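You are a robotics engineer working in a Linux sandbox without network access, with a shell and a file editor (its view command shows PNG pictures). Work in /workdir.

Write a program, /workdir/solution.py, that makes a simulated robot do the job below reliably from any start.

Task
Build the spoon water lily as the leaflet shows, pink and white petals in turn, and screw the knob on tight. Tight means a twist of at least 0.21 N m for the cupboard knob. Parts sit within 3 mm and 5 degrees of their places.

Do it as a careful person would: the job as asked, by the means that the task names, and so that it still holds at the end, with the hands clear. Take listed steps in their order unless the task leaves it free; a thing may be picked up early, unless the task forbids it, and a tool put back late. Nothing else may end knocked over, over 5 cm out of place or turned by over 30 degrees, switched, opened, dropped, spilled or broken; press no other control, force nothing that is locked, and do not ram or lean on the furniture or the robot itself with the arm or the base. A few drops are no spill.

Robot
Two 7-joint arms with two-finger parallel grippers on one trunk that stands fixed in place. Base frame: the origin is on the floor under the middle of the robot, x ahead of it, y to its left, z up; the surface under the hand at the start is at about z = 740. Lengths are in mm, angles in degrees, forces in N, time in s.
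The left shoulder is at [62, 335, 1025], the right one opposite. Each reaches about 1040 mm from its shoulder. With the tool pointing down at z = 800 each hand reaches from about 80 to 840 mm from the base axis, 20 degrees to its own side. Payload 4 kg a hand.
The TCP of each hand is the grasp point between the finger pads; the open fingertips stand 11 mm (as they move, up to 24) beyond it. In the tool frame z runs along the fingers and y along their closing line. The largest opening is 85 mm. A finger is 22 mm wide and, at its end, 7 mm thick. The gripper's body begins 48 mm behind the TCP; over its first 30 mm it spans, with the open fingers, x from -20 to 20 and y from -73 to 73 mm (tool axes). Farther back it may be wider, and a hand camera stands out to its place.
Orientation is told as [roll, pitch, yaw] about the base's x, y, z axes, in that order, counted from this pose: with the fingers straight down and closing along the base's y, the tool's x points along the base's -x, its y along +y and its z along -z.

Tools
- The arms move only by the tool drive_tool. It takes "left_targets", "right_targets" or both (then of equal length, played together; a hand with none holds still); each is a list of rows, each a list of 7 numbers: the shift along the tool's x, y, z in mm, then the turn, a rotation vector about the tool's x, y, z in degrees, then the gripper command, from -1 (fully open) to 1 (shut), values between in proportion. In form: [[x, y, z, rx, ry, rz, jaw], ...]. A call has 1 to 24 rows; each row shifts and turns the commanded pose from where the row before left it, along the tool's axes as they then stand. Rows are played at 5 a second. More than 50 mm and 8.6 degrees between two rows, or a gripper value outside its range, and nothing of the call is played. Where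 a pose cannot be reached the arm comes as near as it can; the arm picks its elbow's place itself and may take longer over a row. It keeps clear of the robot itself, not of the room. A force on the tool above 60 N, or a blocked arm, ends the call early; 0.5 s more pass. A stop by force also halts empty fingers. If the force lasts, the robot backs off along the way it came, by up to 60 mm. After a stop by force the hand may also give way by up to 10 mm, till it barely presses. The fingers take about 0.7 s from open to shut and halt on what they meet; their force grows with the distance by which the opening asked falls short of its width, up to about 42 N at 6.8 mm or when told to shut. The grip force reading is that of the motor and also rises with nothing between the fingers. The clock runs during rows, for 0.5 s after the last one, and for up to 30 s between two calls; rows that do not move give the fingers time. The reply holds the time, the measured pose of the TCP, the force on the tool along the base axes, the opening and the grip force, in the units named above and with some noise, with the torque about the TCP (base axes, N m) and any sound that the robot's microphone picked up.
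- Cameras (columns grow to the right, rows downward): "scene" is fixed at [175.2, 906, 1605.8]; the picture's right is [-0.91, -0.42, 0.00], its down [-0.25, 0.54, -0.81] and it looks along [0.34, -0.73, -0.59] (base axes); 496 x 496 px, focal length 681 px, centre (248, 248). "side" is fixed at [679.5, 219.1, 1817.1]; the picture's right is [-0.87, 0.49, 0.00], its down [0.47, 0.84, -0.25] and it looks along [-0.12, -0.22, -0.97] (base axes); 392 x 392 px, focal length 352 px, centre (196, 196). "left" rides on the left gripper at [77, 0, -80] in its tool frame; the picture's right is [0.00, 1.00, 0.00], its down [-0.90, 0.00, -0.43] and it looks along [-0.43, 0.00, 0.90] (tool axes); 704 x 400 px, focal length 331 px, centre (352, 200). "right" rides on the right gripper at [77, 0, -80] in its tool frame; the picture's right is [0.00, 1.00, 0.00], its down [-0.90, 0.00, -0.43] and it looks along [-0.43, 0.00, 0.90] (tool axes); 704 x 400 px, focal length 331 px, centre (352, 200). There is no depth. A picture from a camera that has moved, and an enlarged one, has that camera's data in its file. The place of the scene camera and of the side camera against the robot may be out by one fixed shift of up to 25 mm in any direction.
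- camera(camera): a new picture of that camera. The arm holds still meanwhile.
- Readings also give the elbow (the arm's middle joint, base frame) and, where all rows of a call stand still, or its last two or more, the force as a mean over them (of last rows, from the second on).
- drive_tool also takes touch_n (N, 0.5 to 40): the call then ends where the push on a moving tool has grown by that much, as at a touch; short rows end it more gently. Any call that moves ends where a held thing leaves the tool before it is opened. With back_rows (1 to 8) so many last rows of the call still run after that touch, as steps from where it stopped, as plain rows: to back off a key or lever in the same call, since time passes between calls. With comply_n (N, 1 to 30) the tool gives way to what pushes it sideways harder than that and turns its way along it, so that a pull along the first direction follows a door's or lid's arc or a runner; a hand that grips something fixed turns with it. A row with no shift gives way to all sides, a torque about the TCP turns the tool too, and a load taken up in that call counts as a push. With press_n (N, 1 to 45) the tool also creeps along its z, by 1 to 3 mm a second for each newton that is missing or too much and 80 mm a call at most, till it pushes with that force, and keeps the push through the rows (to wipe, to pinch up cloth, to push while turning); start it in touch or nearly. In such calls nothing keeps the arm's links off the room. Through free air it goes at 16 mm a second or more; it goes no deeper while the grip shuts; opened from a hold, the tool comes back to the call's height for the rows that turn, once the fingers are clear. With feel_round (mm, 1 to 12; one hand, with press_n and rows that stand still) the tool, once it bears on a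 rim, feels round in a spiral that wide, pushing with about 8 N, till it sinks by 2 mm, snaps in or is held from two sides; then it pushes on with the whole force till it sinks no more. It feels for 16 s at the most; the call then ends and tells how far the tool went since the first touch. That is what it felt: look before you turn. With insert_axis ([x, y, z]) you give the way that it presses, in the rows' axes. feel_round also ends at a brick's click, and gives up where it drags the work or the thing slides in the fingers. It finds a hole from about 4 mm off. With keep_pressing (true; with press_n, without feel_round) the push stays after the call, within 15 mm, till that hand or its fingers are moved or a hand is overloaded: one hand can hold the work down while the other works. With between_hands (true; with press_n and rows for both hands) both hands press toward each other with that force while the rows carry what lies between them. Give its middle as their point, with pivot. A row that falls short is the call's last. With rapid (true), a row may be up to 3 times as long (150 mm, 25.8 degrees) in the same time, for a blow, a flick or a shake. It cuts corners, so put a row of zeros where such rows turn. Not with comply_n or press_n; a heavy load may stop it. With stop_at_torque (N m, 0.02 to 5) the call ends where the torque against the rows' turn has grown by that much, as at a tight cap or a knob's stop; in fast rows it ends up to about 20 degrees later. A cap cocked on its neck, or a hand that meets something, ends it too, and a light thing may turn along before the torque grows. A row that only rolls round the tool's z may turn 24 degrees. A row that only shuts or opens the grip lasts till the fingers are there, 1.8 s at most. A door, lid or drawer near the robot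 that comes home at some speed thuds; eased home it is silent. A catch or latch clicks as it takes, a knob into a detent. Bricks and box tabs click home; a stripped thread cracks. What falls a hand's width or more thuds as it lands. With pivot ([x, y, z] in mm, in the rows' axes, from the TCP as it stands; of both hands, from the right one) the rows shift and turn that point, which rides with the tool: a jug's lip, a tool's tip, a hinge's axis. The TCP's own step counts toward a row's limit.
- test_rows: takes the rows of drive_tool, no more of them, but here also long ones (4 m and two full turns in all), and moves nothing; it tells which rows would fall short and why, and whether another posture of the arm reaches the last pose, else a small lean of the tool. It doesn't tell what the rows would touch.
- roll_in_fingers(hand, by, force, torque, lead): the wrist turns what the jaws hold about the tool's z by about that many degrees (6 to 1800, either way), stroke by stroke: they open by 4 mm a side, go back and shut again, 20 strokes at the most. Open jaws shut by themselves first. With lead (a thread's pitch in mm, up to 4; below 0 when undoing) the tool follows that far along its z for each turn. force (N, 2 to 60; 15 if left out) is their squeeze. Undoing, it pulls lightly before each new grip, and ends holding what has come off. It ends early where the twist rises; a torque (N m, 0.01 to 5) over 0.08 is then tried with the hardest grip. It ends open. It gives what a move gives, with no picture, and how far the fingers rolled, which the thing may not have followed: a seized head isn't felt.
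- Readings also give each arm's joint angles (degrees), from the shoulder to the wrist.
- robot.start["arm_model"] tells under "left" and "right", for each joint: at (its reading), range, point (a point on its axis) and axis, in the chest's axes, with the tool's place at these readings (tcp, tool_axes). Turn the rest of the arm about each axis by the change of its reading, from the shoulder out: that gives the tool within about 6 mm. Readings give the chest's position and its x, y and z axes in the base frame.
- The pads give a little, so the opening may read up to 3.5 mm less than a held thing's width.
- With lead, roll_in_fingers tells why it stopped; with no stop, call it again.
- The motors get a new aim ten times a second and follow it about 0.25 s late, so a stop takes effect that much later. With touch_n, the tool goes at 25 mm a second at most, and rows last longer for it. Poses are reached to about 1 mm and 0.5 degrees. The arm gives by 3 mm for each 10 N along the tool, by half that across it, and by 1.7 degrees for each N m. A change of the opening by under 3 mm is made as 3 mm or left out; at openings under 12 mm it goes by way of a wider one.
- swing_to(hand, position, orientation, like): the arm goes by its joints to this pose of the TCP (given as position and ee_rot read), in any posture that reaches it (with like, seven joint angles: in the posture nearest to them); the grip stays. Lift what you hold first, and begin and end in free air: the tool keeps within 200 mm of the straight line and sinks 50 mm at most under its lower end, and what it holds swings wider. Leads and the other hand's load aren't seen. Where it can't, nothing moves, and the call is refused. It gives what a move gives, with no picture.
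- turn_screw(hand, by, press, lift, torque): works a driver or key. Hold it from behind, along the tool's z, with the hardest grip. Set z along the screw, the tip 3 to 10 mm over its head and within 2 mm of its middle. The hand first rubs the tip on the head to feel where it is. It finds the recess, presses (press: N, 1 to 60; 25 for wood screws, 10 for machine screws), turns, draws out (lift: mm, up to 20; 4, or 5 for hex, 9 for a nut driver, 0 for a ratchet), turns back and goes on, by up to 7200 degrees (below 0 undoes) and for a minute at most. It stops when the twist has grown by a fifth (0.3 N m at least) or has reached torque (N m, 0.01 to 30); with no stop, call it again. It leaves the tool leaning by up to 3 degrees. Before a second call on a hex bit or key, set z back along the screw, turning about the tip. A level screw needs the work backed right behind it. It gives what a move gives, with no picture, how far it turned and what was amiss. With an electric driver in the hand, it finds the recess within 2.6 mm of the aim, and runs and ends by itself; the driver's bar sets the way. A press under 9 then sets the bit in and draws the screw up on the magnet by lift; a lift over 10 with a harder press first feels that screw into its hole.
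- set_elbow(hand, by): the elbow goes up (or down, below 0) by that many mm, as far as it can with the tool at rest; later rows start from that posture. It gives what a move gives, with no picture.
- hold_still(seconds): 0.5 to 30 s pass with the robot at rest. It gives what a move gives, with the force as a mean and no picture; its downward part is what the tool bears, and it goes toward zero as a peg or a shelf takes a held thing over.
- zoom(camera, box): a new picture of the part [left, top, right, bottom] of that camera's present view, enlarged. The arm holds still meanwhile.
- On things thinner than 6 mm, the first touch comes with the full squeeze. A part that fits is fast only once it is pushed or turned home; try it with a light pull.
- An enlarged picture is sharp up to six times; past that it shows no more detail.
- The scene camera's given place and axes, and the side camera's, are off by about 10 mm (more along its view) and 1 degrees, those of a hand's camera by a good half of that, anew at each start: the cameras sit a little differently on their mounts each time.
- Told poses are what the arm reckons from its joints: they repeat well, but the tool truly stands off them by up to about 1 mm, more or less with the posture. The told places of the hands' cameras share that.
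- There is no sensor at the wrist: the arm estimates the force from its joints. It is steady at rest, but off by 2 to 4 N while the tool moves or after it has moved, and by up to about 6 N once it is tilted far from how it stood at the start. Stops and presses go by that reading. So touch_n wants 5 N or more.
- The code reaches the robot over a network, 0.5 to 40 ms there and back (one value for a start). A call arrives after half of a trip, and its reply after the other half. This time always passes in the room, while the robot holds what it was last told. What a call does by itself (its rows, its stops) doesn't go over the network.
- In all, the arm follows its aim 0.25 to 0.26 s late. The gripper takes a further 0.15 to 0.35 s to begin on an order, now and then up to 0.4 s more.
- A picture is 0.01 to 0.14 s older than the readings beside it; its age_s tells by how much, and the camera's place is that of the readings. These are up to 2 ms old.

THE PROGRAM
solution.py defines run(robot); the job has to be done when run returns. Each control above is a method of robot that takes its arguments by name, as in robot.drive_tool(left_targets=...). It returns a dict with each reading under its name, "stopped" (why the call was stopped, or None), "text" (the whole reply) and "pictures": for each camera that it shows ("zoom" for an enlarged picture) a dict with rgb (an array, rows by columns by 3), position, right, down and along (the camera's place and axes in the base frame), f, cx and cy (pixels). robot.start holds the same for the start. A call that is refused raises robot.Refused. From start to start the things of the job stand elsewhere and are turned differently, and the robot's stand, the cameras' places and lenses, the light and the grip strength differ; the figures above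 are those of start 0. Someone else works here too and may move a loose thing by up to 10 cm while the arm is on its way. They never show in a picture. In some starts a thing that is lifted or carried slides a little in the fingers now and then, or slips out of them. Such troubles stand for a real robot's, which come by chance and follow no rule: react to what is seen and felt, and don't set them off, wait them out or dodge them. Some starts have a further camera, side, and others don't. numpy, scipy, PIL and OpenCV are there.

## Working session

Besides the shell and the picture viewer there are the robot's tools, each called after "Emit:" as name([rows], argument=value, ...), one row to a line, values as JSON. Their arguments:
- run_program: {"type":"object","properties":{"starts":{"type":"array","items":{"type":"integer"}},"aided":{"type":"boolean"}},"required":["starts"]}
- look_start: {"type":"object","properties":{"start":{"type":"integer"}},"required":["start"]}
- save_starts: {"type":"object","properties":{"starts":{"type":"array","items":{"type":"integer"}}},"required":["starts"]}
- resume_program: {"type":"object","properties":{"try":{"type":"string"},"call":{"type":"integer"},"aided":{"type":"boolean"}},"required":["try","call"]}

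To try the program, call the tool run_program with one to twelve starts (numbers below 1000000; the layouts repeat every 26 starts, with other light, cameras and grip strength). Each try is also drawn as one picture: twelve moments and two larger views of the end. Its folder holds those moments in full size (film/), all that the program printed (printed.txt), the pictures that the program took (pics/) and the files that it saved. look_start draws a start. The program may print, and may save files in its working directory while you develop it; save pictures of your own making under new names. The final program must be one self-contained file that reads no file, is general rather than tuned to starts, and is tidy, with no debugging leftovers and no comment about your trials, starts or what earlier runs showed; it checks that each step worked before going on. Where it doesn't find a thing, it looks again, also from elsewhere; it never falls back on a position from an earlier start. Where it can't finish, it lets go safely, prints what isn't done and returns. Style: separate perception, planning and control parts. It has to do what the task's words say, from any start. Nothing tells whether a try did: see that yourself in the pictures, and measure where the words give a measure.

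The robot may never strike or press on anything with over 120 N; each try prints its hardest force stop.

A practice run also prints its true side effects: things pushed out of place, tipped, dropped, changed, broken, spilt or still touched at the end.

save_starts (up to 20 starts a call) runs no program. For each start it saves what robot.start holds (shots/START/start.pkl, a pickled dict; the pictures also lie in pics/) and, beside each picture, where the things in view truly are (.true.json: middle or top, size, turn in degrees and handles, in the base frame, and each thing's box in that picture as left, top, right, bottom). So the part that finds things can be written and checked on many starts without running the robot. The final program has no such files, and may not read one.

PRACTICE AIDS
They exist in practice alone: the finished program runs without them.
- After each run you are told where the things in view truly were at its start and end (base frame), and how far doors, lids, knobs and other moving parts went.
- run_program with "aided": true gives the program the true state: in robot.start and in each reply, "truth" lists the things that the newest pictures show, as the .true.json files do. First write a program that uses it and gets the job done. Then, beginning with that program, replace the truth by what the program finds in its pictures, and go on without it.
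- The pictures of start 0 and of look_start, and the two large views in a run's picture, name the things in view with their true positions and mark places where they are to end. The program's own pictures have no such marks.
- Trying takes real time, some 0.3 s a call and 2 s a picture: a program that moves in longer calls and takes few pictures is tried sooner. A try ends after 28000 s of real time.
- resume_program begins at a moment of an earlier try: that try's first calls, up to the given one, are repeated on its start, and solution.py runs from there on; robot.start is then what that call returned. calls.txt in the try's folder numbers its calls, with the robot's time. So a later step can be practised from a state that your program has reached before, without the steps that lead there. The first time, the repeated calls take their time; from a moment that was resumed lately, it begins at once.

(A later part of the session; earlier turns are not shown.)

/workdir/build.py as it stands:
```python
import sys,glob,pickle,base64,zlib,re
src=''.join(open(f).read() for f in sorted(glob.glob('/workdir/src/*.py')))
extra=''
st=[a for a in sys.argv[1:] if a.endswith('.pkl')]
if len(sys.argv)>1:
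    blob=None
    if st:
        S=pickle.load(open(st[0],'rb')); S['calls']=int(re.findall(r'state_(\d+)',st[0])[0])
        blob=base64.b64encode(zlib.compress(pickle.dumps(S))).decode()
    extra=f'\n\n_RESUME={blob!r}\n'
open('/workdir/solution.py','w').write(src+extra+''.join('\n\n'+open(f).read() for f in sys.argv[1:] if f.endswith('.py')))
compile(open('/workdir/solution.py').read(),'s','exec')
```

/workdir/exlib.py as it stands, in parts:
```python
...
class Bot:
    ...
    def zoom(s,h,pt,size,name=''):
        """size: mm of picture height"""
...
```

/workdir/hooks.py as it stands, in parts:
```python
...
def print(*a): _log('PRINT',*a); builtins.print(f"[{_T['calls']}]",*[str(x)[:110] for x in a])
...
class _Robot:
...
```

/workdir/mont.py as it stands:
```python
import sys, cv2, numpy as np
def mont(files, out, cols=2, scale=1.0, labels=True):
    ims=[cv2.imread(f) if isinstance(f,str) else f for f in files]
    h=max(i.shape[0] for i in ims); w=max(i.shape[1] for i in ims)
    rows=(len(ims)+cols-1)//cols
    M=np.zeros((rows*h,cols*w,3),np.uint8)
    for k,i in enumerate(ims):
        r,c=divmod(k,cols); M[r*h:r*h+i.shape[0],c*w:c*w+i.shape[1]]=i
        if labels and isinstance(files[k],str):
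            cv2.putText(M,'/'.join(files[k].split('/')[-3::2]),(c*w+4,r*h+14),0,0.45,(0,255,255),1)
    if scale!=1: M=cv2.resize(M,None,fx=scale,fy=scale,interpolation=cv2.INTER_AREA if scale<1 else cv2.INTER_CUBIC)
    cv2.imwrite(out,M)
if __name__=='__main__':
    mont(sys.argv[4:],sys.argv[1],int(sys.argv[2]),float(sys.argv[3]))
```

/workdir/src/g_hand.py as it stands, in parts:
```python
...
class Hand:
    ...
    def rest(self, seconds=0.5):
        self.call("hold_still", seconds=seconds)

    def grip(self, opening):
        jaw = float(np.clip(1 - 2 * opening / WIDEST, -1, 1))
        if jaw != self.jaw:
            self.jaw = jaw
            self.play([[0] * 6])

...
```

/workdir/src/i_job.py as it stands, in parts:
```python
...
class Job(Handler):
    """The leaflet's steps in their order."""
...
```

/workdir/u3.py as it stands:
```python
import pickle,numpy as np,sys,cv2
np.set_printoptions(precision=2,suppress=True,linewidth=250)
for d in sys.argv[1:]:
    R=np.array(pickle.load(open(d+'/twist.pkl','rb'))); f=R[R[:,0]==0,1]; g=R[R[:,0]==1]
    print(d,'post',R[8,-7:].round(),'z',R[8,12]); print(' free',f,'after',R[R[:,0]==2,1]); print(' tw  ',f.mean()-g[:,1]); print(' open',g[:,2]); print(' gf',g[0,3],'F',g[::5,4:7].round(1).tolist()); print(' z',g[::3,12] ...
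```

```bash
cd /workdir; cat src/d_find.py; cat src/b_models.py
```

```text
# ======================================================================================
# Perception: finding the things on the table
# ======================================================================================

@dataclass
class Looks:
    """How a kind of thing shows from above and how it may lie."""
    count: int
    contrast: tuple             # the mix of light, red and yellow in which it stands out
    outline: tuple              # length and breadth
    red: tuple                  # its tones against the table's: least and most
    yellow: tuple
    turns: tuple = (0,)         # the turns against its outline that are worth a try
    rests: tuple = ((0, 0),)    # pitch, and height over the table


FOUND, SURE = 0.5, 0.77         # the least score of a fit that counts as a find, and as beyond doubt
SPOON_WAYS = (0, -20, 20, 180, 160, 200), ((25, 0), (5, 15), (193.5, 0))
LOOKS = {
    "stand": Looks(1, (-0.5, 0, -1), (119, 119), (-0.35, 0.1), (-0.7, -0.08)),
    "long rack": Looks(1, (-0.2, 0, -1), (80, 230), (-0.3, 0.1), (-0.6, -0.05), (0, -4, 4)),
    "short rack": Looks(1, (-0.2, 0, -1), (80, 146), (-0.3, 0.1), (-0.6, -0.05), (0, -4, 4)),
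    "tin": Looks(1, (0, -1, 0), (112, 112), (-2.0, -0.25), (-0.6, 0.4), (0, 6, 12)),
    "large hub": Looks(1, (0, 2.5, 1.5), (76, 76), (0.03, 0.45), (-0.1, 0.5), (0, 11, 22, 34)),
    "small hub": Looks(1, (0, 2.5, 1.5), (56, 56), (0.03, 0.45), (-0.1, 0.5), (0, 15, 30, 45)),
    "disc": Looks(1, (0, 0, 1), (52, 52), (-0.2, 0.25), (0.08, 3.0)),
    "knob": Looks(1, (0, 0.8, 0.6), (32, 32), (0.1, 1.5), (0.1, 3.0), (0, 15, 30)),
    "pink spoon": Looks(4, (0, 1.3, -0.7), (55, 38), (0.12, 1.0), (-0.6, -0.05), *SPOON_WAYS),
    "white spoon": Looks(4, (0.5, 0, -1.6), (55, 38), (-0.25, 0.06), (-0.6, -0.05), *SPOON_WAYS),
    "teaspoon": Looks(6, (0, 0.4, -0.8), (41, 28), (0.0, 0.9), (-1.8, -0.35), *SPOON_WAYS),
}


@dataclass(eq=False)
class Thing:
    kind: str
    pose: np.ndarray
    score: float = 0.0

    @property
    def solid(self):
        return SHAPES[self.kind]

    @property
    def points(self):
        return place(self.pose, self.solid.points)

    @property
    def middle(self):
        return place(self.pose, self.solid.middle)

    @property
    def centre(self):
        return place(self.pose, centre_of(self.kind))


def gap_between(thing, pose):
    """How far the points of a thing are, at the most, from where this pose puts them."""
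    return np.linalg.norm(place(pose, thing.solid.points) - thing.points, axis=1).max()


class Grid:
    """Square cells over the table."""

    def __init__(self, low, high, cell):
        self.low, self.cell = np.array(low, float), cell
        self.shape = tuple(np.ceil((high - self.low) / cell).astype(int))

    def points(self, z):
        cells = np.indices(self.shape).transpose(1, 2, 0)
        return np.dstack([self.low + (cells + 0.5) * self.cell, np.full(self.shape, z)])

    def cells(self, points):
        return np.clip(((points[..., :2] - self.low) / self.cell).astype(int), 0, np.array(self.shape) - 1)


class TopView:
    """The tones that some views show, redrawn as from straight above."""

    CELL = 2.0

    def __init__(self, views, z=TABLE + 12):
        rim = np.vstack([view.at_height(corners(*zip((0, 0), view.size), [0])[:, :2], z) for view in views])
        low, high = np.clip([rim.min(0)[:2], rim.max(0)[:2]], *ROOM)
        self.points = Grid(low, high + 4 * self.CELL, self.CELL).points(z)
        total, count = 0.0, 0
        for view in views:
            seen = view.overlooks(self.points)
            total, count = total + (view.tones(self.points) - view.table_tones) * seen[..., None], count + seen
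        self.tones = (total / np.maximum(count, 1)[..., None]).astype(np.float32)
        self.seen = cv2.erode((count > 0).astype(np.uint8), np.ones((5, 5), np.uint8))

    def match(self, contrast, line, angles, blur):
        """The best places and turns for a line that has more of the contrast on its left."""
        blur /= self.CELL
        slopes = np.stack(np.gradient(cv2.GaussianBlur(self.tones @ np.float32(contrast), (0, 0), blur)))
        slopes *= self.seen / np.sqrt((slopes ** 2).sum(0) + (0.035 / blur) ** 2)
        responses = []
        for angle in angles:
            turned = place(turn(Z, angle), line) / self.CELL
            spots, index = along_segments(turned[:-1], turned[1:], 0.5)
            inward = np.cross(Z, unit(np.diff(turned, axis=0)))[index] / len(index)
            reach = int(np.abs(spots).max()) + 2
            kernels = np.zeros((2 * reach + 1, 2 * reach + 1, 3), np.float32)
            np.add.at(kernels, tuple((spots[:, :2].round().astype(int) + reach).T), inward)
            responses.append(sum(cv2.filter2D(slopes[k], -1, kernels[..., k], borderType=cv2.BORDER_CONSTANT)
                                 for k in (0, 1)))
        best, which = np.max(responses, axis=0), np.argmax(responses, axis=0)
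        peaks = np.argwhere((best == cv2.dilate(best, np.ones((21, 21), np.uint8))) & (best > 0.4))
        peaks = sorted(map(tuple, peaks), key=lambda cell: -best[cell])
        return [(self.points[cell], angles[which[cell]]) for cell in peaks]

    def spot(self, kind):
        looks = LOOKS[kind]
        if "rack" in kind:
            line, angles = corners([-1, 1], [-1, 1], [0])[[0, 2, 3, 1, 0]], range(0, 180, 5)
        else:
            line, angles = ring(1, 0)[[*range(32), 0]], range(0, 180, 15 if "spoon" in kind else 180)
        return self.match(looks.contrast, line * [*looks.outline, 0] / 2, angles, min(looks.outline) / 18)


def hub_for(kind):
    return "small hub" if kind == "teaspoon" else "large hub"


def centre_of(kind):
    """The point of a thing that lies in the middle of its outline."""
    solid = SHAPES[kind]
    return solid.bowl[:3, 3] if isinstance(solid, Spoon) else solid.middle * [1, 1, 0] + 12 * Z


def lying_poses(kind, view, point, angle):
    """The ways in which a thing may lie so that the view shows it at that point."""
    looks, solid = LOOKS[kind], SHAPES[kind]
    poses = []
    for (pitch, height), extra in itertools.product(looks.rests, looks.turns):
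        pose = turn(Z, angle + extra) @ turn(Y, pitch)
        pose = shift(0, 0, TABLE + height - place(pose, solid.points)[:, 2].min()) @ pose
        centre = place(pose, centre_of(kind))
        poses.append(shift(view.at_height(view.project(point), centre[2]) - centre) @ pose)
    return poses


def tumbled_poses(kind, centre, headings):
    """Poses of a thing with its centre at a point, tipped every way."""
    if "spoon" in kind:
        tips = [turn(Y, pitch) @ turn(X, roll) @ inverse(SHAPES[kind].bowl)
                for pitch in (-25, 5, 35) for roll in range(0, 360, 45)]
    else:
        tips = [turn(Y, pitch) @ turn(Z, spin) @ shift(-centre_of(kind))
                for pitch in range(0, 181, 30) for spin in LOOKS[kind].turns[::2]]
    return [shift(centre) @ turn(Z, angle) @ tip for angle in headings for tip in tips]


def has_colour(kind, pose, view):
    looks = LOOKS[kind]
    inside = ring(1, 0, 16) * [*looks.outline, 0] * 0.3 + centre_of(kind)
    _, red, yellow = np.median(view.tones(place(pose, inside)[None])[0], axis=0) - view.table_tones
    return looks.red[0] < red < looks.red[1] and looks.yellow[0] < yellow < looks.yellow[1]


def as_obstacles(things):
    return [(thing.solid, thing.pose) for thing in things]


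def height_over_table(kind, pose):
    return place(pose, SHAPES[kind].points)[:, 2].min() - TABLE


def settled(kind, pose):
    """The pose of a lying thing, freed of what can only be an error of measurement."""
    if "spoon" not in kind and tilt_of(pose) < 8:
        pose = shift(pose[:3, 3]) @ turn(Z, heading(pose[:, 0]))
    return raised(pose, max(-height_over_table(kind, pose), 0))


def lying_slack(kind, doubt):
    """How far off a lying thing may be: spoons can lie askew, all else lies flat."""
    return doubt * np.array([1, 1, 1, 1.2, 1.5, 2] if "spoon" in kind else [2, 2, 0.4, 0.15, 0.15, 2])


def fit_lying(kind, guesses, views, blurs, others):
    """The likeliest way in which a loose thing lies: not in the table, and rather upright than not."""
    def doubt(pose):
        return 0.005 * max(-3 - height_over_table(kind, pose), 0) + 0.04 * (tilt_of(pose) > 90)

    blurs = (SHAPES[kind].radius / 11, *blurs)
    fit = best_fit(SHAPES[kind], guesses, views, lying_slack(kind, 4), blurs, as_obstacles(others), doubt=doubt)
    return Thing(kind, settled(kind, fit.pose), fit.score)


def refit_lying(thing, seen_in, views, blurs, others):
    """The same for a thing that one view has shown at about its place."""
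    guesses = lying_poses(thing.kind, seen_in, thing.centre, heading(thing.pose[:, 0]))
    seen = fit_lying(thing.kind, guesses + [thing.pose], views, blurs, others)
    if "spoon" in thing.kind and seen.score < SURE:
        guesses = tumbled_poses(thing.kind, seen.centre, heading(seen.pose[:, 0]) + np.array([0, 180]))
        other = fit_lying(thing.kind, guesses, views, blurs, others)
        seen = other if other.score > seen.score + 0.05 else seen
    return seen


def stands_in_line(thing, point, view):
    back = inverse(thing.pose)
    return thing.solid.hides(place(back, [point - 30 * unit(view.eye - point)]), place(back, view.eye))[0]


def sightings(view, kinds, known):
    """Loose things of these kinds in a view, other than the known things."""
    top, found = TopView([view]), []
    for kind in kinds:
        covers = [thing for thing in known if "rack" not in thing.kind or "rack" in kind]
        spots = ((point, angle) for point, angle in top.spot(kind)
                 if not any(stands_in_line(thing, point, view) for thing in covers))
        guesses = (lying_poses(kind, view, *spot) for spot in spots)
        likely = (poses for poses in guesses if has_colour(kind, poses[0], view))
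        found += [fit_lying(kind, poses, [view], (2, 1.2, 0.8, 0.5), covers)
                  for poses in itertools.islice(likely, LOOKS[kind].count + 3)]
    return [(thing, view) for thing in found if thing.score > FOUND]


def same_place(a, b):
    """Whether two sightings must be of one thing."""
    if ("rack" in a.kind) != ("rack" in b.kind):
        return False
    return np.linalg.norm((a.centre - b.centre)[:2]) < 0.35 * (LOOKS[a.kind].outline[1] + LOOKS[b.kind].outline[1])


def merged(found, views, known):
    """The best sightings, as many of each kind as are still missing, fitted to all views at once."""
    chosen = []
    for thing, view in sorted(found, key=lambda sighting: -sighting[0].score):
        have = known + [other for other, _ in chosen]
        if (sum(other.kind == thing.kind for other in have) < LOOKS[thing.kind].count
                and not any(same_place(thing, other) for other, _ in chosen)):
            chosen.append((thing, view))
    return [refit_lying(thing, view, [view for view in views if view.frames(thing.points).any()], (2.5, 1.5, 1),
                        known + [other for other, _ in chosen if other is not thing]) for thing, view in chosen]


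def find_leaflet(views):
    edge = np.array([[0.0, 210, 0], [0, -210, 0]])
    guesses = [shift(*point[:2], TABLE) @ turn(Z, angle) @ shift(0, aside, 0)
               for point, angle in TopView(views).match((0, 0, -1), edge, range(-40, 41, 2), 3)[:8]
               for aside in (-30, 0, 30)]
    fit = guesses and best_fit(SHAPES["leaflet"], guesses, views, [15, 30, 3, 0.5, 2, 4], (10, 5, 3, 2))
    return [Thing("leaflet", fit.pose, fit.score)] if fit and fit.score > FOUND else []


def largest_patch(mask):
    _, labels, stats, _ = cv2.connectedComponentsWithStats(mask.astype(np.uint8))
    return labels == 1 + stats[1:, cv2.CC_STAT_AREA].argmax()


def opened(mask, size):
    return cv2.morphologyEx(mask.astype(np.uint8), cv2.MORPH_OPEN, np.ones((size, size), np.uint8)) > 0


class Ground:
    """The bare table, and how high walls and unknown things may stand on it."""

    TALLEST, WALL = 200, 1000
    FITTINGS = (90, 1380)       # how far they may stand out from a wall, and from what height on
    SURELY_FREE = (790, 510)    # till it is measured, the hands keep to this space before the robot

    def __init__(self):
        self.grid = Grid(*ROOM, 5.0)
        inside = (np.abs(self.grid.points(0)[..., :2]) < self.SURELY_FREE).all(2)
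        self.heights, self.edges = np.where(inside, 0, self.WALL).astype(np.float32), None
        self.walls = np.array([[0, side, -self.SURELY_FREE[1]] for side in (-1.0, 1.0)])

    def measure(self, views, things):
        points = self.grid.points(TABLE)
        bare = largest_patch(opened(self.seen_bare(views, points), 3))
        self.edges = ConvexHull(points[bare][:, :2]).equations
        beyond = self.beyond_edges(points)
        doubtful = ~bare & (beyond.max(2) < -15)
        doubtful[doubtful] = np.any([view.shows(points[doubtful], as_obstacles(things), 8.0) for view in views], axis=0)
        unknown = opened(doubtful, 3)
        self.heights[:] = 0
        for height in range(10, self.TALLEST + 1, 10):
            self.heights[unknown] = height
            unknown &= ~self.seen_bare(views, points + height * Z)
        self.walls = self.edges[self.edges[:, 2] < -450]
        self.heights[(points[..., :2] @ self.walls[:, :2].T + self.walls[:, 2] > 0).any(2)] = self.WALL

    def room_by_walls(self, points):
        """How far points are from the space along the walls in which hooks and rails may hang."""
        depth, lowest = self.FITTINGS
        aside = -(points[..., :2] @ self.walls[:, :2].T + self.walls[:, 2]).max(-1) - depth
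        return np.hypot(np.maximum(aside, 0), np.maximum(lowest - points[..., 2], 0))

    def explain(self, thing):
        """What stood unknown at the place of a newly found thing was that thing."""
        near = np.linalg.norm((self.grid.points(0) - thing.middle)[..., :2], axis=2) < thing.solid.radius + 25
        self.heights[near & (self.heights < self.WALL)] = 0

    def unknown_places(self):
        """The middles of the unknown things, the nearest to the robot first."""
        middles = cv2.connectedComponentsWithStats(((0 < self.heights) & (self.heights < self.WALL)).astype(np.uint8))[3]
        points = [np.r_[self.grid.low + (middle[::-1] + 0.5) * self.grid.cell, TABLE] for middle in middles[1:]]
        return sorted(points, key=np.linalg.norm)

    def beyond_edges(self, points):
        return points[..., :2] @ self.edges[:, :2].T + self.edges[:, 2]

    def inset(self, points):
        """How far points are from the table's nearest edge."""
        return -self.beyond_edges(points).max(-1)

    @staticmethod
    def seen_bare(views, points):
        """Whether in some view the line of sight through each point ends on the table."""
        bare = np.zeros(points.shape[:2], bool)
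        for view in views:
            light, red, yellow = (view.tones(points) - view.table_tones).transpose(2, 0, 1)
            wooden = (np.abs(red) < 0.1) & (-0.12 < yellow) & (yellow < 0.22) & (light > -1.2)
            bare |= view.overlooks(points) & wooden
        return bare


# ======================================================================================
# Shapes of the parts and of the hand
# ======================================================================================

def lathe(profile, tag=None, count=32, crease=170.0):
    return Convex(np.vstack([ring(radius, z, count) for radius, z in profile]), tag, crease)


def slot_mark(pose, width):
    """The mouth of a slot whose long side runs along the y axis of the pose."""
    return Mark(place(pose, np.array([[-1, -1, 0], [1, -1, 0], [1, 1, 0], [-1, 1, 0]]) * [1.8, width / 2, 0]))


class Hub(Solid):
    """A wooden disc with a ring of slots and a boss. The origin is in its bottom face."""

    FACE = 20.0

    def __init__(self, radius, boss, height, slots, slot_radius, slot_width):
        self.height, self.boss = height, boss
        self.slots = [turn(Z, 360 / slots * k) @ shift(slot_radius, 0, self.FACE) for k in range(slots)]
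        super().__init__(
            [lathe([(radius - 1, 0), (radius, 1), (radius, self.FACE - 1), (radius - 1, self.FACE)], "wood"),
             lathe([(boss, 1), (boss, height - 1), (boss - 1, height)], "wood")],
            [slot_mark(slot, slot_width) for slot in self.slots] + [Mark(ring(3.5, height, 24))])


class Spoon(Solid):
    """A spoon as it stands in a slot: the origin is the tang's tip, z runs up the tang and
    the bowl lies toward +x."""

    RISE, THICK = 13.5, 2.8

    def __init__(self, colour, width, bend, stem, waist, bowl):
        (waist_at, waist_width), (bowl_at, length, breadth, depth, proud) = waist, bowl
        self.colour, self.width, self.bend, self.bowl_size = colour, width, bend, (length, breadth)
        self.stem = shift(0, 0, bend) @ turn(Y, -self.RISE)
        self.bowl = self.stem @ shift(bowl_at + length / 2, 0, proud)
        wide, thick = [-width / 2, width / 2], [-self.THICK / 2, self.THICK / 2]
        narrow = [-waist_width / 2, waist_width / 2]
        tang = np.vstack([corners([-0.5, 0.5], [1.6 - width / 2, width / 2 - 1.6], [0]),
                          corners(thick, wide, [2.7, bend - 1.0]),
                          place(self.stem, corners([0.8, 1.4], wide, thick[1:]))])
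        root = np.vstack([corners([1.1], wide, thick), corners([waist_at + 0.2], narrow, thick)])
        neck = np.vstack([corners([stem], wide, thick), corners([waist_at - 0.2], narrow, thick)])
        egg = ring(1, 0, 28)
        egg[:, 1] *= 1 - 0.15 * egg[:, 0]
        egg *= [length / 2, breadth / 2, 0]
        shell = [egg] + [egg * share - [0, 0, 1.5 + depth * (1 - share ** 2)] for share in (1, 0.75, 0.4)]
        super().__init__([Convex(tang, "steel"), Convex(place(self.stem, root), "steel"),
                          Convex(place(self.stem, neck), "steel"),
                          Convex(place(self.bowl, np.vstack(shell)), colour)])


def rack_solid(length, columns, pitch, slot_width):
    places = [shift(x, (k - (columns - 1) / 2) * pitch, RACK_HEIGHT) for k in range(columns) for x in (-12, 12)]
    block = corners([-40, 40], [-length / 2, length / 2], [0, RACK_HEIGHT])
    return Solid([Convex(block, "grey")], [slot_mark(pose, slot_width) for pose in places])


def tin_solid():
    """A fluted wall round a floor with a hole."""
    rim = ring(1, TIN_HEIGHT, 160)
    rim[:, :2] *= 56.0 + 1.1 * np.cos(np.linspace(0, 40 * np.pi, 160, endpoint=False))[:, None]
    stave = [(r, side * r * 0.268, z) for r, z in ((42, 0), (43, 0), (52, 15.3), (53, 15.3)) for side in (-1, 1)]
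    wall = [Convex(place(turn(Z, angle), stave)) for angle in range(0, 360, 30)]
    marks = [Mark(rim, "green"), Mark(ring(43.2, TIN_FLOOR, 48), "plain"), Mark(ring(3.5, TIN_FLOOR, 24), "plain")]
    return Solid(wall + [lathe([(43, 0), (43, TIN_FLOOR - 0.2)], count=12)], marks)


def knob_solid():
    """Eight lobes on a short foot."""
    profile = [(7.6, 6), (16.1, 11.8), (16.2, 19.5), (11.6, 24.8), (2, KNOB_HEIGHT)]
    bar = np.vstack([ring(radius, z, 24) * [1, 0.62, 1] for radius, z in profile])
    return Solid([Convex(place(turn(Z, angle), bar), "orange", 170) for angle in range(0, 180, 45)]
                 + [lathe([(9, 0), (9, 1.6), (6.5, 6.5)], "orange")])


def leaflet_solid():
    """A leaning board on a prop. The origin is under the middle of its lower edge."""
    board = place(shift(0, 0, 9) @ turn(Y, 31), corners([0, 2], [-210, 210], [0, 297]))
    prop = np.vstack([board + [3, 0, -2], corners([5, 190], [-210, 210], [0, 7])]) * [1, 0.995, 1]
    return Solid([Convex(board, "paper", 170), Convex(prop)])


TABLE = 740.0
ROOM = np.array([[100.0, -900.0], [1100.0, 900.0]])
ROD_TOP, STAND_SEAT, RACK_HEIGHT = 111.0, 22.0, 22.5
TIN_FLOOR, TIN_HEIGHT, DISC_HEIGHT, KNOB_HEIGHT = 2.0, 16.0, 12.3, 26.0

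SOUP_SPOON = dict(width=10.0, bend=20.0, stem=28.6, waist=(15.5, 7.1), bowl=(25.5, 55.8, 37.6, 7.5, 1.0))
SHAPES = {
    "stand": Solid([lathe([(59.7, 0), (59.7, 10.5), (56.4, 13)], "black", 48), lathe([(25, 2), (25, STAND_SEAT)]),
                    lathe([(3, 5), (3, ROD_TOP - 1.2), (1.8, ROD_TOP)], "steel", 12)]),
    "tin": tin_solid(),
    "large hub": Hub(38.0, 15.0, 32.0, 8, 30.0, 11.0),
    "small hub": Hub(28.0, 12.0, 43.0, 6, 20.0, 9.0),
    "disc": Solid([lathe([(26, 0), (26, DISC_HEIGHT - 1.1), (24.9, DISC_HEIGHT)], "yellow", 48)],
                  [Mark(ring(3.5, DISC_HEIGHT, 24), "plain")]),
    "knob": knob_solid(),
    "pink spoon": Spoon("pink", **SOUP_SPOON),
    "white spoon": Spoon("white", **SOUP_SPOON),
    "teaspoon": Spoon("purple", 8.0, 19.3, 20.9, (11.8, 5.6), (18.0, 41.5, 27.9, 5.3, 0.7)),
    "long rack": rack_solid(230, 4, 60, 11),
    "short rack": rack_solid(146, 3, 52, 9),
    "leaflet": leaflet_solid(),
    "finished lily": Solid([lathe([(112, 0), (112, 70), (26, 130)])]),
}

CAMERA_MOUNT = shift(77, 0, -80) @ turn(Y, -25.4) @ turn(Z, 90)
WIDEST = 85.0


def fingertip(opening):
    """How far the fingertips stand beyond the TCP; they swing forward as they close."""
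    return float(np.sqrt(57.5 ** 2 - (opening / 2 - 5.6) ** 2) - 33.0)


def prism(half_depth, outline):
    return np.array([(x, y, z) for x in (-half_depth, half_depth) for y, z in outline], float)


@functools.cache
def fingers_solid(opening):
    inner, tip = opening / 2, fingertip(opening)
    swing = opening / WIDEST
    one_side = [corners([-11, 11], [inner, inner + 7], [tip - 38, tip]),
                prism(8, [(inner + 6, tip - 7), (inner + 10, tip - 7), (inner + 13, tip - 15),
                          (inner + 13, tip - 40), (inner + 6, tip - 40)]),
                prism(15, [(inner + 1, tip - 38), (inner + 14, tip - 36), (inner + 33, tip - 41),
                           (65 + 5 * swing, -58 - 25 * swing), (58 + 5 * swing, -72 - 21 * swing), (30, -88)]),
                prism(20, [(inner + 2, tip - 50), (inner + 13, tip - 44), (20, -84), (7, -78)])]
    return Solid([Convex(points * [1, side, 1]) for points in one_side for side in (-1, 1)])


HAND_BODY = Solid([
    Convex(prism(15, [(-17, -48), (17, -48), (-42, -80), (42, -80), (-36, -97), (36, -97)])),
    lathe([(40, -96), (40, -260)], count=12), lathe([(45, -250), (62, -290), (62, -330), (45, -360)], count=12),
    Convex(corners([-56, -30], [-17, 17], [-119, -78])),
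    Convex(place(CAMERA_MOUNT, corners([-20, 20], [-15, 15], [-29, -3]))),
    Convex(np.vstack([corners([35], [-8, 8], [-125, -113]), corners([72], [-8, 8], [-109, -97])])),
    Convex(corners([30, 81], [-46, 46], [-161, -135]))])
```

```bash
cd /workdir; ls runs | tail -20; python u3.py runs/038_start*; cat runs/038_start36/log.txt | tail -25 | cut -c1-330
```

```text
033_start1
033_start11
033_start17
033_start21
033_start4
033_start9
034_start29
034_start31
034_start32
034_start34
034_start35
034_start36
034_start37
034_start39
036_start32
037_start32
038_start29
038_start34
038_start36
038_start38
runs/038_start29 post [ 50.  39.  -2.  83.   1.  58. -43.] z 878.0
 free [0.02 0.04 0.05 0.02 0.06 0.05 0.05 0.01] after [0.07 0.09 0.09 0.08 0.12 0.05]
 tw   [0.35 0.36 0.37 0.28 0.39 0.39 0.48 0.43 0.41 0.41 0.47 0.46 0.44 0.56 0.43 0.39 0.41 0.47 0.38 0.42 0.36 0.42 0.42 0.2  0.2  0.18]
 open [31.2 30.8 30.8 30.8 30.8 30.8 30.8 30.8 30.8 30.8 30.8 30.8 30.8 30.8 30.8 31.2 31.2 31.2 31.2 31.2 31.2 31.2 31.2 31.2 31.2 31.2]
 gf 29.0 F [[-0.6, 0.6, -0.1], [1.4, 1.9, 1.3], [-0.2, 0.8, 0.2], [0.2, -1.8, 4.1], [-1.2, 0.2, -0.5], [-2.3, -2.1, -0.3]]
 z [878.  878.  877.9 877.9 877.9 877.8 877.8 877.7 877.6]
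runs/038_start34 post [ 36.  60.  13.  41. -12.  83. -96.] z 871.7
 free [-0.11 -0.15 -0.09 -0.15 -0.07  0.01 -0.13 -0.13] after [-0.11 -0.17 -0.06 -0.01 -0.09 -0.02]
 tw   [0.3  0.16 0.33 0.16 0.24 0.31 0.21 0.29 0.24 0.34 0.26 0.28 0.26 0.33 0.31 0.25 0.36 0.19 0.29 0.17 0.21 0.21 0.09 0.12 0.26 0.36]
 open [31.6 31.6 31.6 31.6 31.6 31.6 31.6 31.6 31.6 31.6 31.6 31.6 31.6 31.6 31.2 31.2 31.2 31.2 31.2 30.8 30.8 30.8 30.8 30.8 31.2 31.2]
 gf 26.7 F [[-4.4, -0.7, -0.1], [-3.2, 2.7, -0.8], [-3.0, 3.4, -0.5], [-3.0, -0.7, -0.3], [-2.9, 1.9, -1.0], [-0.2, 4.0, -0.5]]
 z [871.7 871.7 871.7 871.7 871.5 871.5 871.8 871.7 871.7]
runs/038_start36 post [ 47.  38.   9.  85.  -6.  58. -72.] z 876.4
 free [-0.14 -0.08 -0.01  0.08 -0.17  0.02 -0.09 -0.16] after [-0.2  -0.06 -0.03  0.04 -0.08 -0.  ]
 tw   [ 0.24  0.17  0.16  0.21  0.03  0.15  0.1   0.19  0.1   0.24  0.28 -0.04 -0.01  0.07  0.07  0.2   0.06  0.12  0.23  0.3   0.12  0.16  0.22  0.26  0.15  0.06]
 open [30.7 30.7 30.7 30.7 30.7 30.7 30.7 30.7 30.7 31.3 31.3 31.3 31.3 31.3 31.3 31.3 31.3 31.3 31.3 31.3 31.3 31.3 31.3 30.7 30.7 30.7]
 gf 23.8 F [[1.5, 1.0, -0.7], [1.1, 0.0, -0.7], [1.2, 0.3, -0.8], [2.2, 1.1, -0.8], [1.4, 1.1, -2.1], [-1.1, -0.9, -0.6]]
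 z [876.4 876.3 876.2 876.2 876.1 876.  876.  876.1 876.1]
[240 366s] TAKE right disc [ 795.8 -349.7  740. ] yaw0.1 tilt0.0 pitch-9 roll5 w52 lean10 direct slot None cost 0.3
[252 388s]    close_in d=[ 0.49 -0.65 -0.55] r=[-0.  0. -1.] score 0.82 n296 
[262 399s]    check_hold d=[-0.27  0.2  -0.92] r=[ 0.2  2.3 -0.1] score 0.82 n127 
[262 399s]    take width 51.1  
[267 406s]    measure_base d=[ 0.32 -0.72 -0.04] r=[ 0.  -0.   1.1] score 0.77 n103 
[269 407s]    check_hold d=[ 0.61 -0.18  0.94] r=[ 0.5 -1.2 -1.2] score 0.76 n127 
[273 411s]    check_hold d=[ 0.47 -0.28  0.75] r=[-0.7 -0.3  1.1] score 0.74 n127 
[275 414s]    insert slot None lean 11 d=[ 0.31  0.2  -1.31] r=[-0.1  0.1  0.2] F=[ 0.9 -0.1  5.2]  
[278 418s]    let_go [441.8  14.9 829.4] yaw0.2 tilt0.1  
[280 419s]    confirm d=[ 0.27 -0.07 -0.76] r=[-0.7 -0.9  0.1] score 0.80 n174 
[280 419s] TAKE right knob [ 615.1 -234.2  740. ] yaw39.3 tilt0.0 pitch-0 roll-0 w31 lean0 direct slot None cost 0.0
[292 434s]    close_in d=[ 0.04 -0.75  0.79] r=[0.  0.  0.5] score 0.70 n182 
[300 443s]    check_hold d=[ 0.01 -0.8   0.68] r=[-0.4 -0.6 -0. ] score 0.76 n65 
[300 443s]    take width 31.3  
[304 450s]    measure_base d=[ 0.1  -0.01 -0.06] r=[ 0.   0.1 -0.7] score 0.78 n132 
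[306 451s]    check_hold d=[-0.29  0.85 -0.53] r=[ 0.7  0.2 -0.4] score 0.52 n101 
[310 454s]    check_hold d=[ 0.26 -0.57  0.61] r=[-0.1  0.2  0.1] score 0.54 n103 
[317 461s]    call drive_tool {'touch_n': 7} stopped: stopped in row 4 (right hand): touch {} [442.2, 14.8, 882.0] [1.0, -0.4, 0.1] 31.3 [-0.06, 0.22, -0.02]
[317 463s]    insert slot None lean 0 d=[ 0.67 -0.43 -0.9 ] r=[-0.1 -0.2  0.1] F=[ 1.  -0.4  0.1]  
[318 463s]    call roll_in_fingers {} stopped: None {'fingers rolled': 810.0, 'strokes': 6} [441.8, 15.0, 879.9] [2.4, 0.0, -1.2] 46.8 [0.02, 0.37, 0.06]
[319 525s]    call roll_in_fingers {} stopped: None {'fingers rolled': 720.0, 'strokes': 5} [441.5, 14.8, 877.7] [0.7, 1.1, -0.6] 46.8 [-0.15, 0.21, 0.12]
[320 586s]    call roll_in_fingers {} stopped: the twist at the wrist rose to the torque asked for {'fingers rolled': 630.0, 'strokes': 6} [442.3, 15.0, 876.5] [0.9, 1.0, -0.4] 46.8 [-0.18, 0.29, 0.11]
[370 718s]    let_go [441.7  13.7 843.6] yaw-14.4 tilt1.1  
[370 718s] PRINT The lily is built, and its knob is tightened with about 0.30 N m.
[372 726s] END cpu 71Traceback (most recent call last):
  File "/workdir/u3.py", line 4, in <module>
    R=np.array(pickle.load(open(d+'/twist.pkl','rb'))); f=R[R[:,0]==0,1]; g=R[R[:,0]==1]
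                           ~~~~^^^^^^^^^^^^^^^^^^^^^
FileNotFoundError: [Errno 2] No such file or directory: 'runs/038_start38/twist.pkl'
```

```bash
cd /workdir; ls runs/038_start36 | grep -v -e fit_ -e state_; cat runs/038_start36/printed.txt | cut -c1-1500; tail -75 runs/038_start36/calls.txt | cut -c1-200 | head -40; python mont.py v/kk.jpg 2 1 runs/038_start36/k_0.jpg runs/038_start36/k_1.jpg runs/038_start29/k_0.jpg runs/038_start29/k_1.jpg
```

```text
calls.txt
film
film.png
fit
k_0.jpg
k_1.jpg
log.txt
pics
printed.txt
solution.py
twist.pkl
[370] The lily is built, and its knob is tightened with about 0.30 N m.
298 442.0 s drive_tool
299 443.0 s hold_still
300 443.1 s zoom
301 444.5 s drive_tool
302 448.8 s swing_to
303 449.8 s hold_still
304 449.8 s zoom
305 450.9 s hold_still
306 450.9 s zoom
307 452.3 s drive_tool
308 453.3 s drive_tool
309 454.3 s hold_still
310 454.3 s zoom
311 455.8 s drive_tool
312 456.9 s drive_tool
313 458.1 s drive_tool
314 459.2 s drive_tool
315 460.3 s drive_tool
316 461.4 s drive_tool
317 463.1 s drive_tool
318 525.3 s roll_in_fingers
319 586.5 s roll_in_fingers
320 655.0 s roll_in_fingers
321 655.9 s drive_tool
322 657.2 s drive_tool
323 658.5 s drive_tool
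324 659.9 s drive_tool
325 661.2 s drive_tool
326 662.5 s drive_tool
327 663.8 s drive_tool
328 665.1 s drive_tool
329 666.5 s drive_tool
330 668.3 s drive_tool
331 669.3 s hold_still
332 669.3 s camera
333 670.6 s drive_tool
334 672.0 s drive_tool
335 673.3 s drive_tool
336 674.6 s drive_tool
337 675.9 s drive_tool
```

View /workdir/v/kk.jpg

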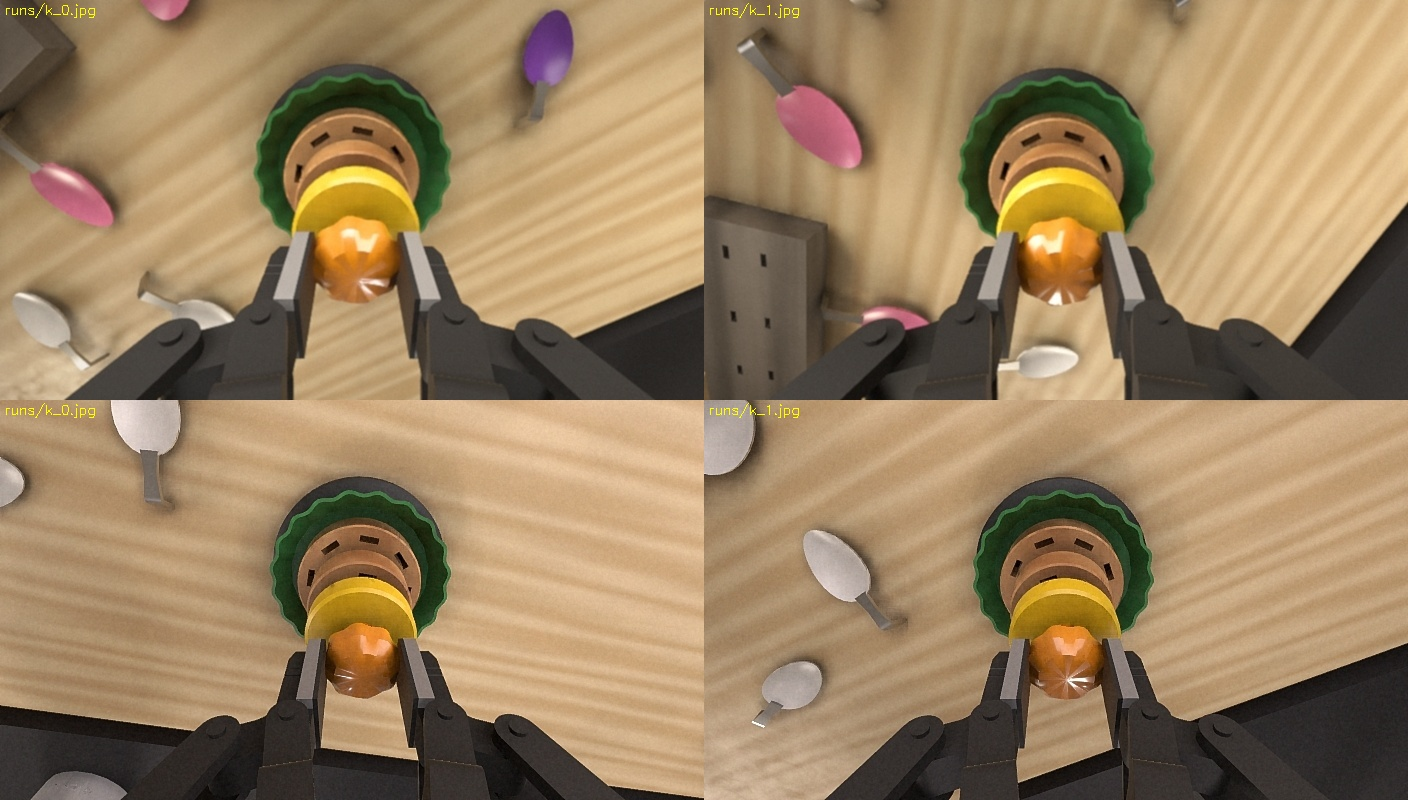

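```bash
cd /workdir; ls runs/038_start36/state*; cat > ex17.py <<'EOF'
def run(robot):
    R=_Robot(robot); job=Job(R); h=job.hand
    def tr(tag):
        r=robot.zoom(camera=h.name,box=[280,190,424,310]); T=r.get('truth')
        builtins.print(tag,T)
    tr('a')
    builtins.print(h.readings['text'] if 'text' in h.readings else '')
    h.grip(0); builtins.print(h.readings['text'])
    h.rest(2.0); builtins.print(h.readings['text'])
    builtins.print(np.array([ (h.rest(0.5),h.twist)[1] for _ in range(10)]))
    builtins.print(np.array([ (h.rest(5),h.twist)[1] for _ in range(10)]))
EOF
python build.py hooks.py ex17.py runs/038_start36/state_0321.pkl; grep -n "gf\|grip_force" -r runs/0[0-2]*/printed.txt | head -5 | cut -c1-300
```

```text
runs/038_start36/state_0116.pkl
runs/038_start36/state_0151.pkl
runs/038_start36/state_0197.pkl
runs/038_start36/state_0240.pkl
runs/038_start36/state_0280.pkl
runs/038_start36/state_0321.pkl
runs/038_start36/state_0372.pkl
runs/006_start0/printed.txt:8:left_grip_force: 0.0
runs/006_start0/printed.txt:16:right_grip_force: 0.1
runs/008_start0/printed.txt:36:right_grip_force: 0.0
runs/010_start0/printed.txt:19:right_grip_force: 41.5
runs/014_start0/printed.txt:21:right_grip_force: 42.2
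```

Emit:
resume_program(try="038_start36", call=321, aided=true)

```text
start 36: the program ran to its end; ended at 725 s after 23 calls; force stops 0; side effects: sl knob is still touched; picture: runs/039_start36/film.png
truly, at the start (base frame, mm): lily stand middle [443.0, 15.0, 795.0], turned 157.0 degrees; tart tin middle [515.0, -272.0, 748.0], turned -93.0 degrees; large hub middle [536.0, -389.0, 756.0], turned -91.0 degrees; soup spoon middle [457.0, 303.0, 743.0], turned -3.0 degrees; soup spoon middle [712.0, 199.0, 743.0], turned 30.0 degrees; soup spoon middle [413.0, 195.0, 743.0], turned -167.0 degrees; soup spoon middle [594.0, -77.0, 743.0], turned -53.0 degrees; soup spoon middle [794.0, 366.0, 743.0], turned -146.0 degrees; soup spoon middle [545.0, 182.0, 743.0], turned 177.0 degrees; soup spoon middle [688.0, -2.0, 743.0], turned 104.0 degrees; soup spoon middle [600.0, 23.0, 743.0], turned 132.0 degrees; small hub middle [666.0, -455.0, 761.0], turned -153.0 degrees; teaspoon middle [694.0, -178.0, 742.0], turned 100.0 degrees; teaspoon middle [387.0, -413.0, 742.0], turned 180.0 degrees; teaspoon middle [830.0, -480.0, 742.0], turned 47.0 degrees; teaspoon middle [425.0, -109.0, 742.0], turned -40.0 degrees
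truly, at the end (base frame, mm): lily stand middle [443.0, 15.0, 795.0], turned 157.0 degrees; tart tin middle [443.0, 14.0, 770.0], turned -109.0 degrees; large hub middle [443.0, 15.0, 780.0], turned -90.0 degrees; soup spoon middle [457.0, 303.0, 743.0], turned -3.0 degrees; soup spoon middle [712.0, 199.0, 743.0], turned 30.0 degrees; soup spoon middle [413.0, 195.0, 743.0], turned -167.0 degrees; soup spoon middle [594.0, -77.0, 743.0], turned -53.0 degrees; soup spoon middle [794.0, 366.0, 743.0], turned -146.0 degrees; soup spoon middle [545.0, 182.0, 743.0], turned 177.0 degrees; soup spoon middle [688.0, -2.0, 743.0], turned 104.0 degrees; soup spoon middle [600.0, 23.0, 743.0], turned 132.0 degrees; small hub middle [443.0, 15.0, 818.0], turned 120.0 degrees; teaspoon middle [694.0, -178.0, 742.0], turned 100.0 degrees; teaspoon middle [387.0, -413.0, 742.0], turned 180.0 degrees; teaspoon middle [830.0, -480.0, 742.0], turned 47.0 degrees; teaspoon middle [425.0, -109.0, 742.0], turned -40.0 degrees
re': [425.0, -109.0, 742.0], 'size': [60.0, 28.0, 35.0], 'yaw': -40.0, 'tilt': 28, 'foot_top_z': [712.0, 772.0]}]
time_s: 655.9
left_position: [300.4, 380.1, 959.9]
left_ee_rot: [-0.1, 0.0, 179.9]
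left_force: [-0.9, 0.0, 0.7]
left_ft_torque: [0.02, -0.16, -0.09]
left_width: 13.9
left_grip_force: 0.0
left_joint angles: [-8.6, -2.1, 3.2, 126.2, 0.3, 56.0, 11.7]
left_elbow: [43.9, 332.9, 1444.9]
right_position: [442.0, 15.1, 876.3]
right_ee_rot: [1.2, -0.4, 158.4]
right_force: [2.2, 1.6, -1.0]
right_ft_torque: [-0.38, 0.45, 0.04]
right_width: 46.8
right_grip_force: 0.0
right_joint angles: [45.3, 37.8, 5.4, 85.4, -3.6, 58.3, -60.7]
right_elbow: [245.7, -149.9, 1357.0]
right joints allow a turn about the tool's z of: [160.0, -280.0]
chest position: [-0.0, -0.0, 1024.9]
chest axes: [[1.0, 0.0, 0.0], [0.0, 1.0, 0.0], [0.0, 0.0, 1.0]]
time_s: 657.3
left_position: [300.4, 380.1, 959.9]
left_ee_rot: [-0.1, 0.0, 179.9]
left_force: [-0.9, 0.0, 0.6]
left_mean force: [-0.81, -0.05, 0.7]
left_ft_torque: [0.03, -0.15, -0.08]
left_width: 13.9
left_grip_force: 0.2
left_joint angles: [-8.6, -2.1, 3.2, 126.2, 0.3, 56.0, 11.7]
left_elbow: [43.9, 332.9, 1444.9]
right_position: [442.0, 15.2, 876.4]
right_ee_rot: [1.2, -0.4, 158.4]
right_force: [2.4, 1.7, -1.0]
right_mean force: [2.33, 1.65, -1.04]
right_ft_torque: [-0.37, 0.48, 0.02]
right_width: 31.3
right_grip_force: 23.3
right_joint angles: [45.3, 37.8, 5.4, 85.4, -3.7, 58.3, -60.7]
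right_elbow: [245.0, -149.9, 1357.1]
right joints allow a turn about the tool's z of: [160.0, -280.0]
chest position: [-0.0, -0.0, 1024.9]
chest axes: [[1.0, 0.0, 0.0], [0.0, 1.0, 0.0], [0.0, 0.0, 1.0]]
time_s: 659.8
left_position: [300.4, 380.1, 959.9]
left_ee_rot: [-0.1, 0.0, 179.9]
left_force: [-0.9, -0.1, 0.6]
left_mean force: [-0.86, -0.04, 0.64]
left_ft_torque: [0.02, -0.15, -0.07]
left_width: 13.9
left_grip_force: 0.1
left_joint angles: [-8.6, -2.1, 3.2, 126.2, 0.3, 56.0, 11.7]
left_elbow: [43.9, 332.9, 1444.9]
right_position: [442.0, 15.2, 876.4]
right_ee_rot: [1.2, -0.4, 158.4]
right_force: [2.5, 1.9, -1.1]
right_mean force: [2.5, 1.77, -1.0]
right_ft_torque: [-0.37, 0.47, 0.03]
right_width: 31.3
right_grip_force: 23.7
right_joint angles: [45.3, 37.8, 5.3, 85.4, -3.7, 58.3, -60.7]
right_elbow: [245.0, -149.9, 1357.1]
chest position: [-0.0, -0.0, 1024.9]
chest axes: [[1.0, 0.0, 0.0], [0.0, 1.0, 0.0], [0.0, 0.0, 1.0]]
[-0.03 -0.04 -0.03 -0.03 -0.02 -0.04 -0.03 -0.03 -0.04 -0.04]
[-0.04 -0.04 -0.03 -0.03 -0.04 -0.04 -0.05 -0.04 -0.03 -0.03]
```

```bash
cd /workdir; head -c 2500 runs/039_start36/printed.txt; echo; grep -o "'name': '[^']*'" runs/039_start36/printed.txt | sort | uniq -c; grep -h "grip_force" runs/010_start0/printed.txt runs/014_start0/printed.txt | head; grep -h "width" runs/010_start0/printed.txt runs/014_start0/printed.txt | head
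```

```text
a [{'name': 'lily stand', 'centre': [443.0, 15.0, 795.0], 'size': [120.0, 120.0, 111.0], 'yaw': 157.0, 'tilt': 0, 'foot_top_z': [740.0, 851.0]}, {'name': 'tart tin', 'centre': [443.0, 14.0, 770.0], 'size': [113.0, 113.0, 16.0], 'yaw': -109.0, 'tilt': 0, 'foot_top_z': [762.0, 778.0]}, {'name': 'large hub', 'centre': [443.0, 15.0, 780.0], 'size': [76.0, 76.0, 32.0], 'yaw': -90.0, 'tilt': 0, 'foot_top_z': [764.0, 796.0]}, {'name': 'soup spoon', 'centre': [457.0, 303.0, 743.0], 'size': [82.0, 38.0, 40.0], 'yaw': -3.0, 'tilt': 23, 'foot_top_z': [709.0, 778.0]}, {'name': 'soup spoon', 'centre': [712.0, 199.0, 743.0], 'size': [82.0, 38.0, 40.0], 'yaw': 30.0, 'tilt': 23, 'foot_top_z': [709.0, 778.0]}, {'name': 'soup spoon', 'centre': [413.0, 195.0, 743.0], 'size': [82.0, 38.0, 40.0], 'yaw': -167.0, 'tilt': 23, 'foot_top_z': [709.0, 778.0]}, {'name': 'soup spoon', 'centre': [594.0, -77.0, 743.0], 'size': [82.0, 38.0, 40.0], 'yaw': -53.0, 'tilt': 23, 'foot_top_z': [709.0, 778.0]}, {'name': 'soup spoon', 'centre': [794.0, 366.0, 743.0], 'size': [82.0, 38.0, 40.0], 'yaw': -146.0, 'tilt': 23, 'foot_top_z': [709.0, 778.0]}, {'name': 'soup spoon', 'centre': [545.0, 182.0, 743.0], 'size': [82.0, 38.0, 40.0], 'yaw': 177.0, 'tilt': 24, 'foot_top_z': [707.0, 780.0]}, {'name': 'soup spoon', 'centre': [688.0, -2.0, 743.0], 'size': [82.0, 38.0, 40.0], 'yaw': 104.0, 'tilt': 23, 'foot_top_z': [709.0, 778.0]}, {'name': 'soup spoon', 'centre': [600.0, 23.0, 743.0], 'size': [82.0, 38.0, 40.0], 'yaw': 132.0, 'tilt': 23, 'foot_top_z': [709.0, 778.0]}, {'name': 'small hub', 'centre': [443.0, 15.0, 818.0], 'size': [56.0, 56.0, 43.0], 'yaw': 120.0, 'tilt': 0, 'foot_top_z': [796.0, 839.0]}, {'name': 'teaspoon', 'centre': [694.0, -178.0, 742.0], 'size': [60.0, 28.0, 35.0], 'yaw': 100.0, 'tilt':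 28, 'foot_top_z': [712.0, 772.0]}, {'name': 'teaspoon', 'centre': [387.0, -413.0, 742.0], 'size': [60.0, 28.0, 35.0], 'yaw': 180.0, 'tilt': 28, 'foot_top_z': [712.0, 772.0]}, {'name': 'teaspoon', 'centre': [830.0, -480.0, 742.0], 'size': [60.0, 28.0, 35.0], 'yaw': 47.0, 'tilt': 28, 'foot_top_z': [712.0, 772.0]}, {'name': 'teaspoon', 'centre': [425.0, -109.0, 742.0], 'size': [60.0, 28.0, 35.0], 'yaw': -40.0, 'tilt': 28, 'foot_top_z': [712.0, 772.0]}]
time_s: 655.9
left_position: [300.4, 380.1, 959.9]
left_ee_rot: [-0.1, 0.0, 179.9]
left_force: [-0.9, 0.0, 0.7]
left_ft_torque: [0.02, -0.16, -0.09]
left_width: 13.9
left_grip_force: 0.0
left_joint angles: [-8.6, -2.1, 3.2, 126.2, 0.3, 56.0, 11.7]
left_e
      1 'name': 'large hub'
      1 'name': 'lily stand'
      1 'name': 'small hub'
      8 'name': 'soup spoon'
      1 'name': 'tart tin'
      4 'name': 'teaspoon'
right_grip_force: 41.5
right_grip_force: 42.2
    R.grip(width+12); goto(R,[pose@g@shift(0,0,-50),pose@g])
```

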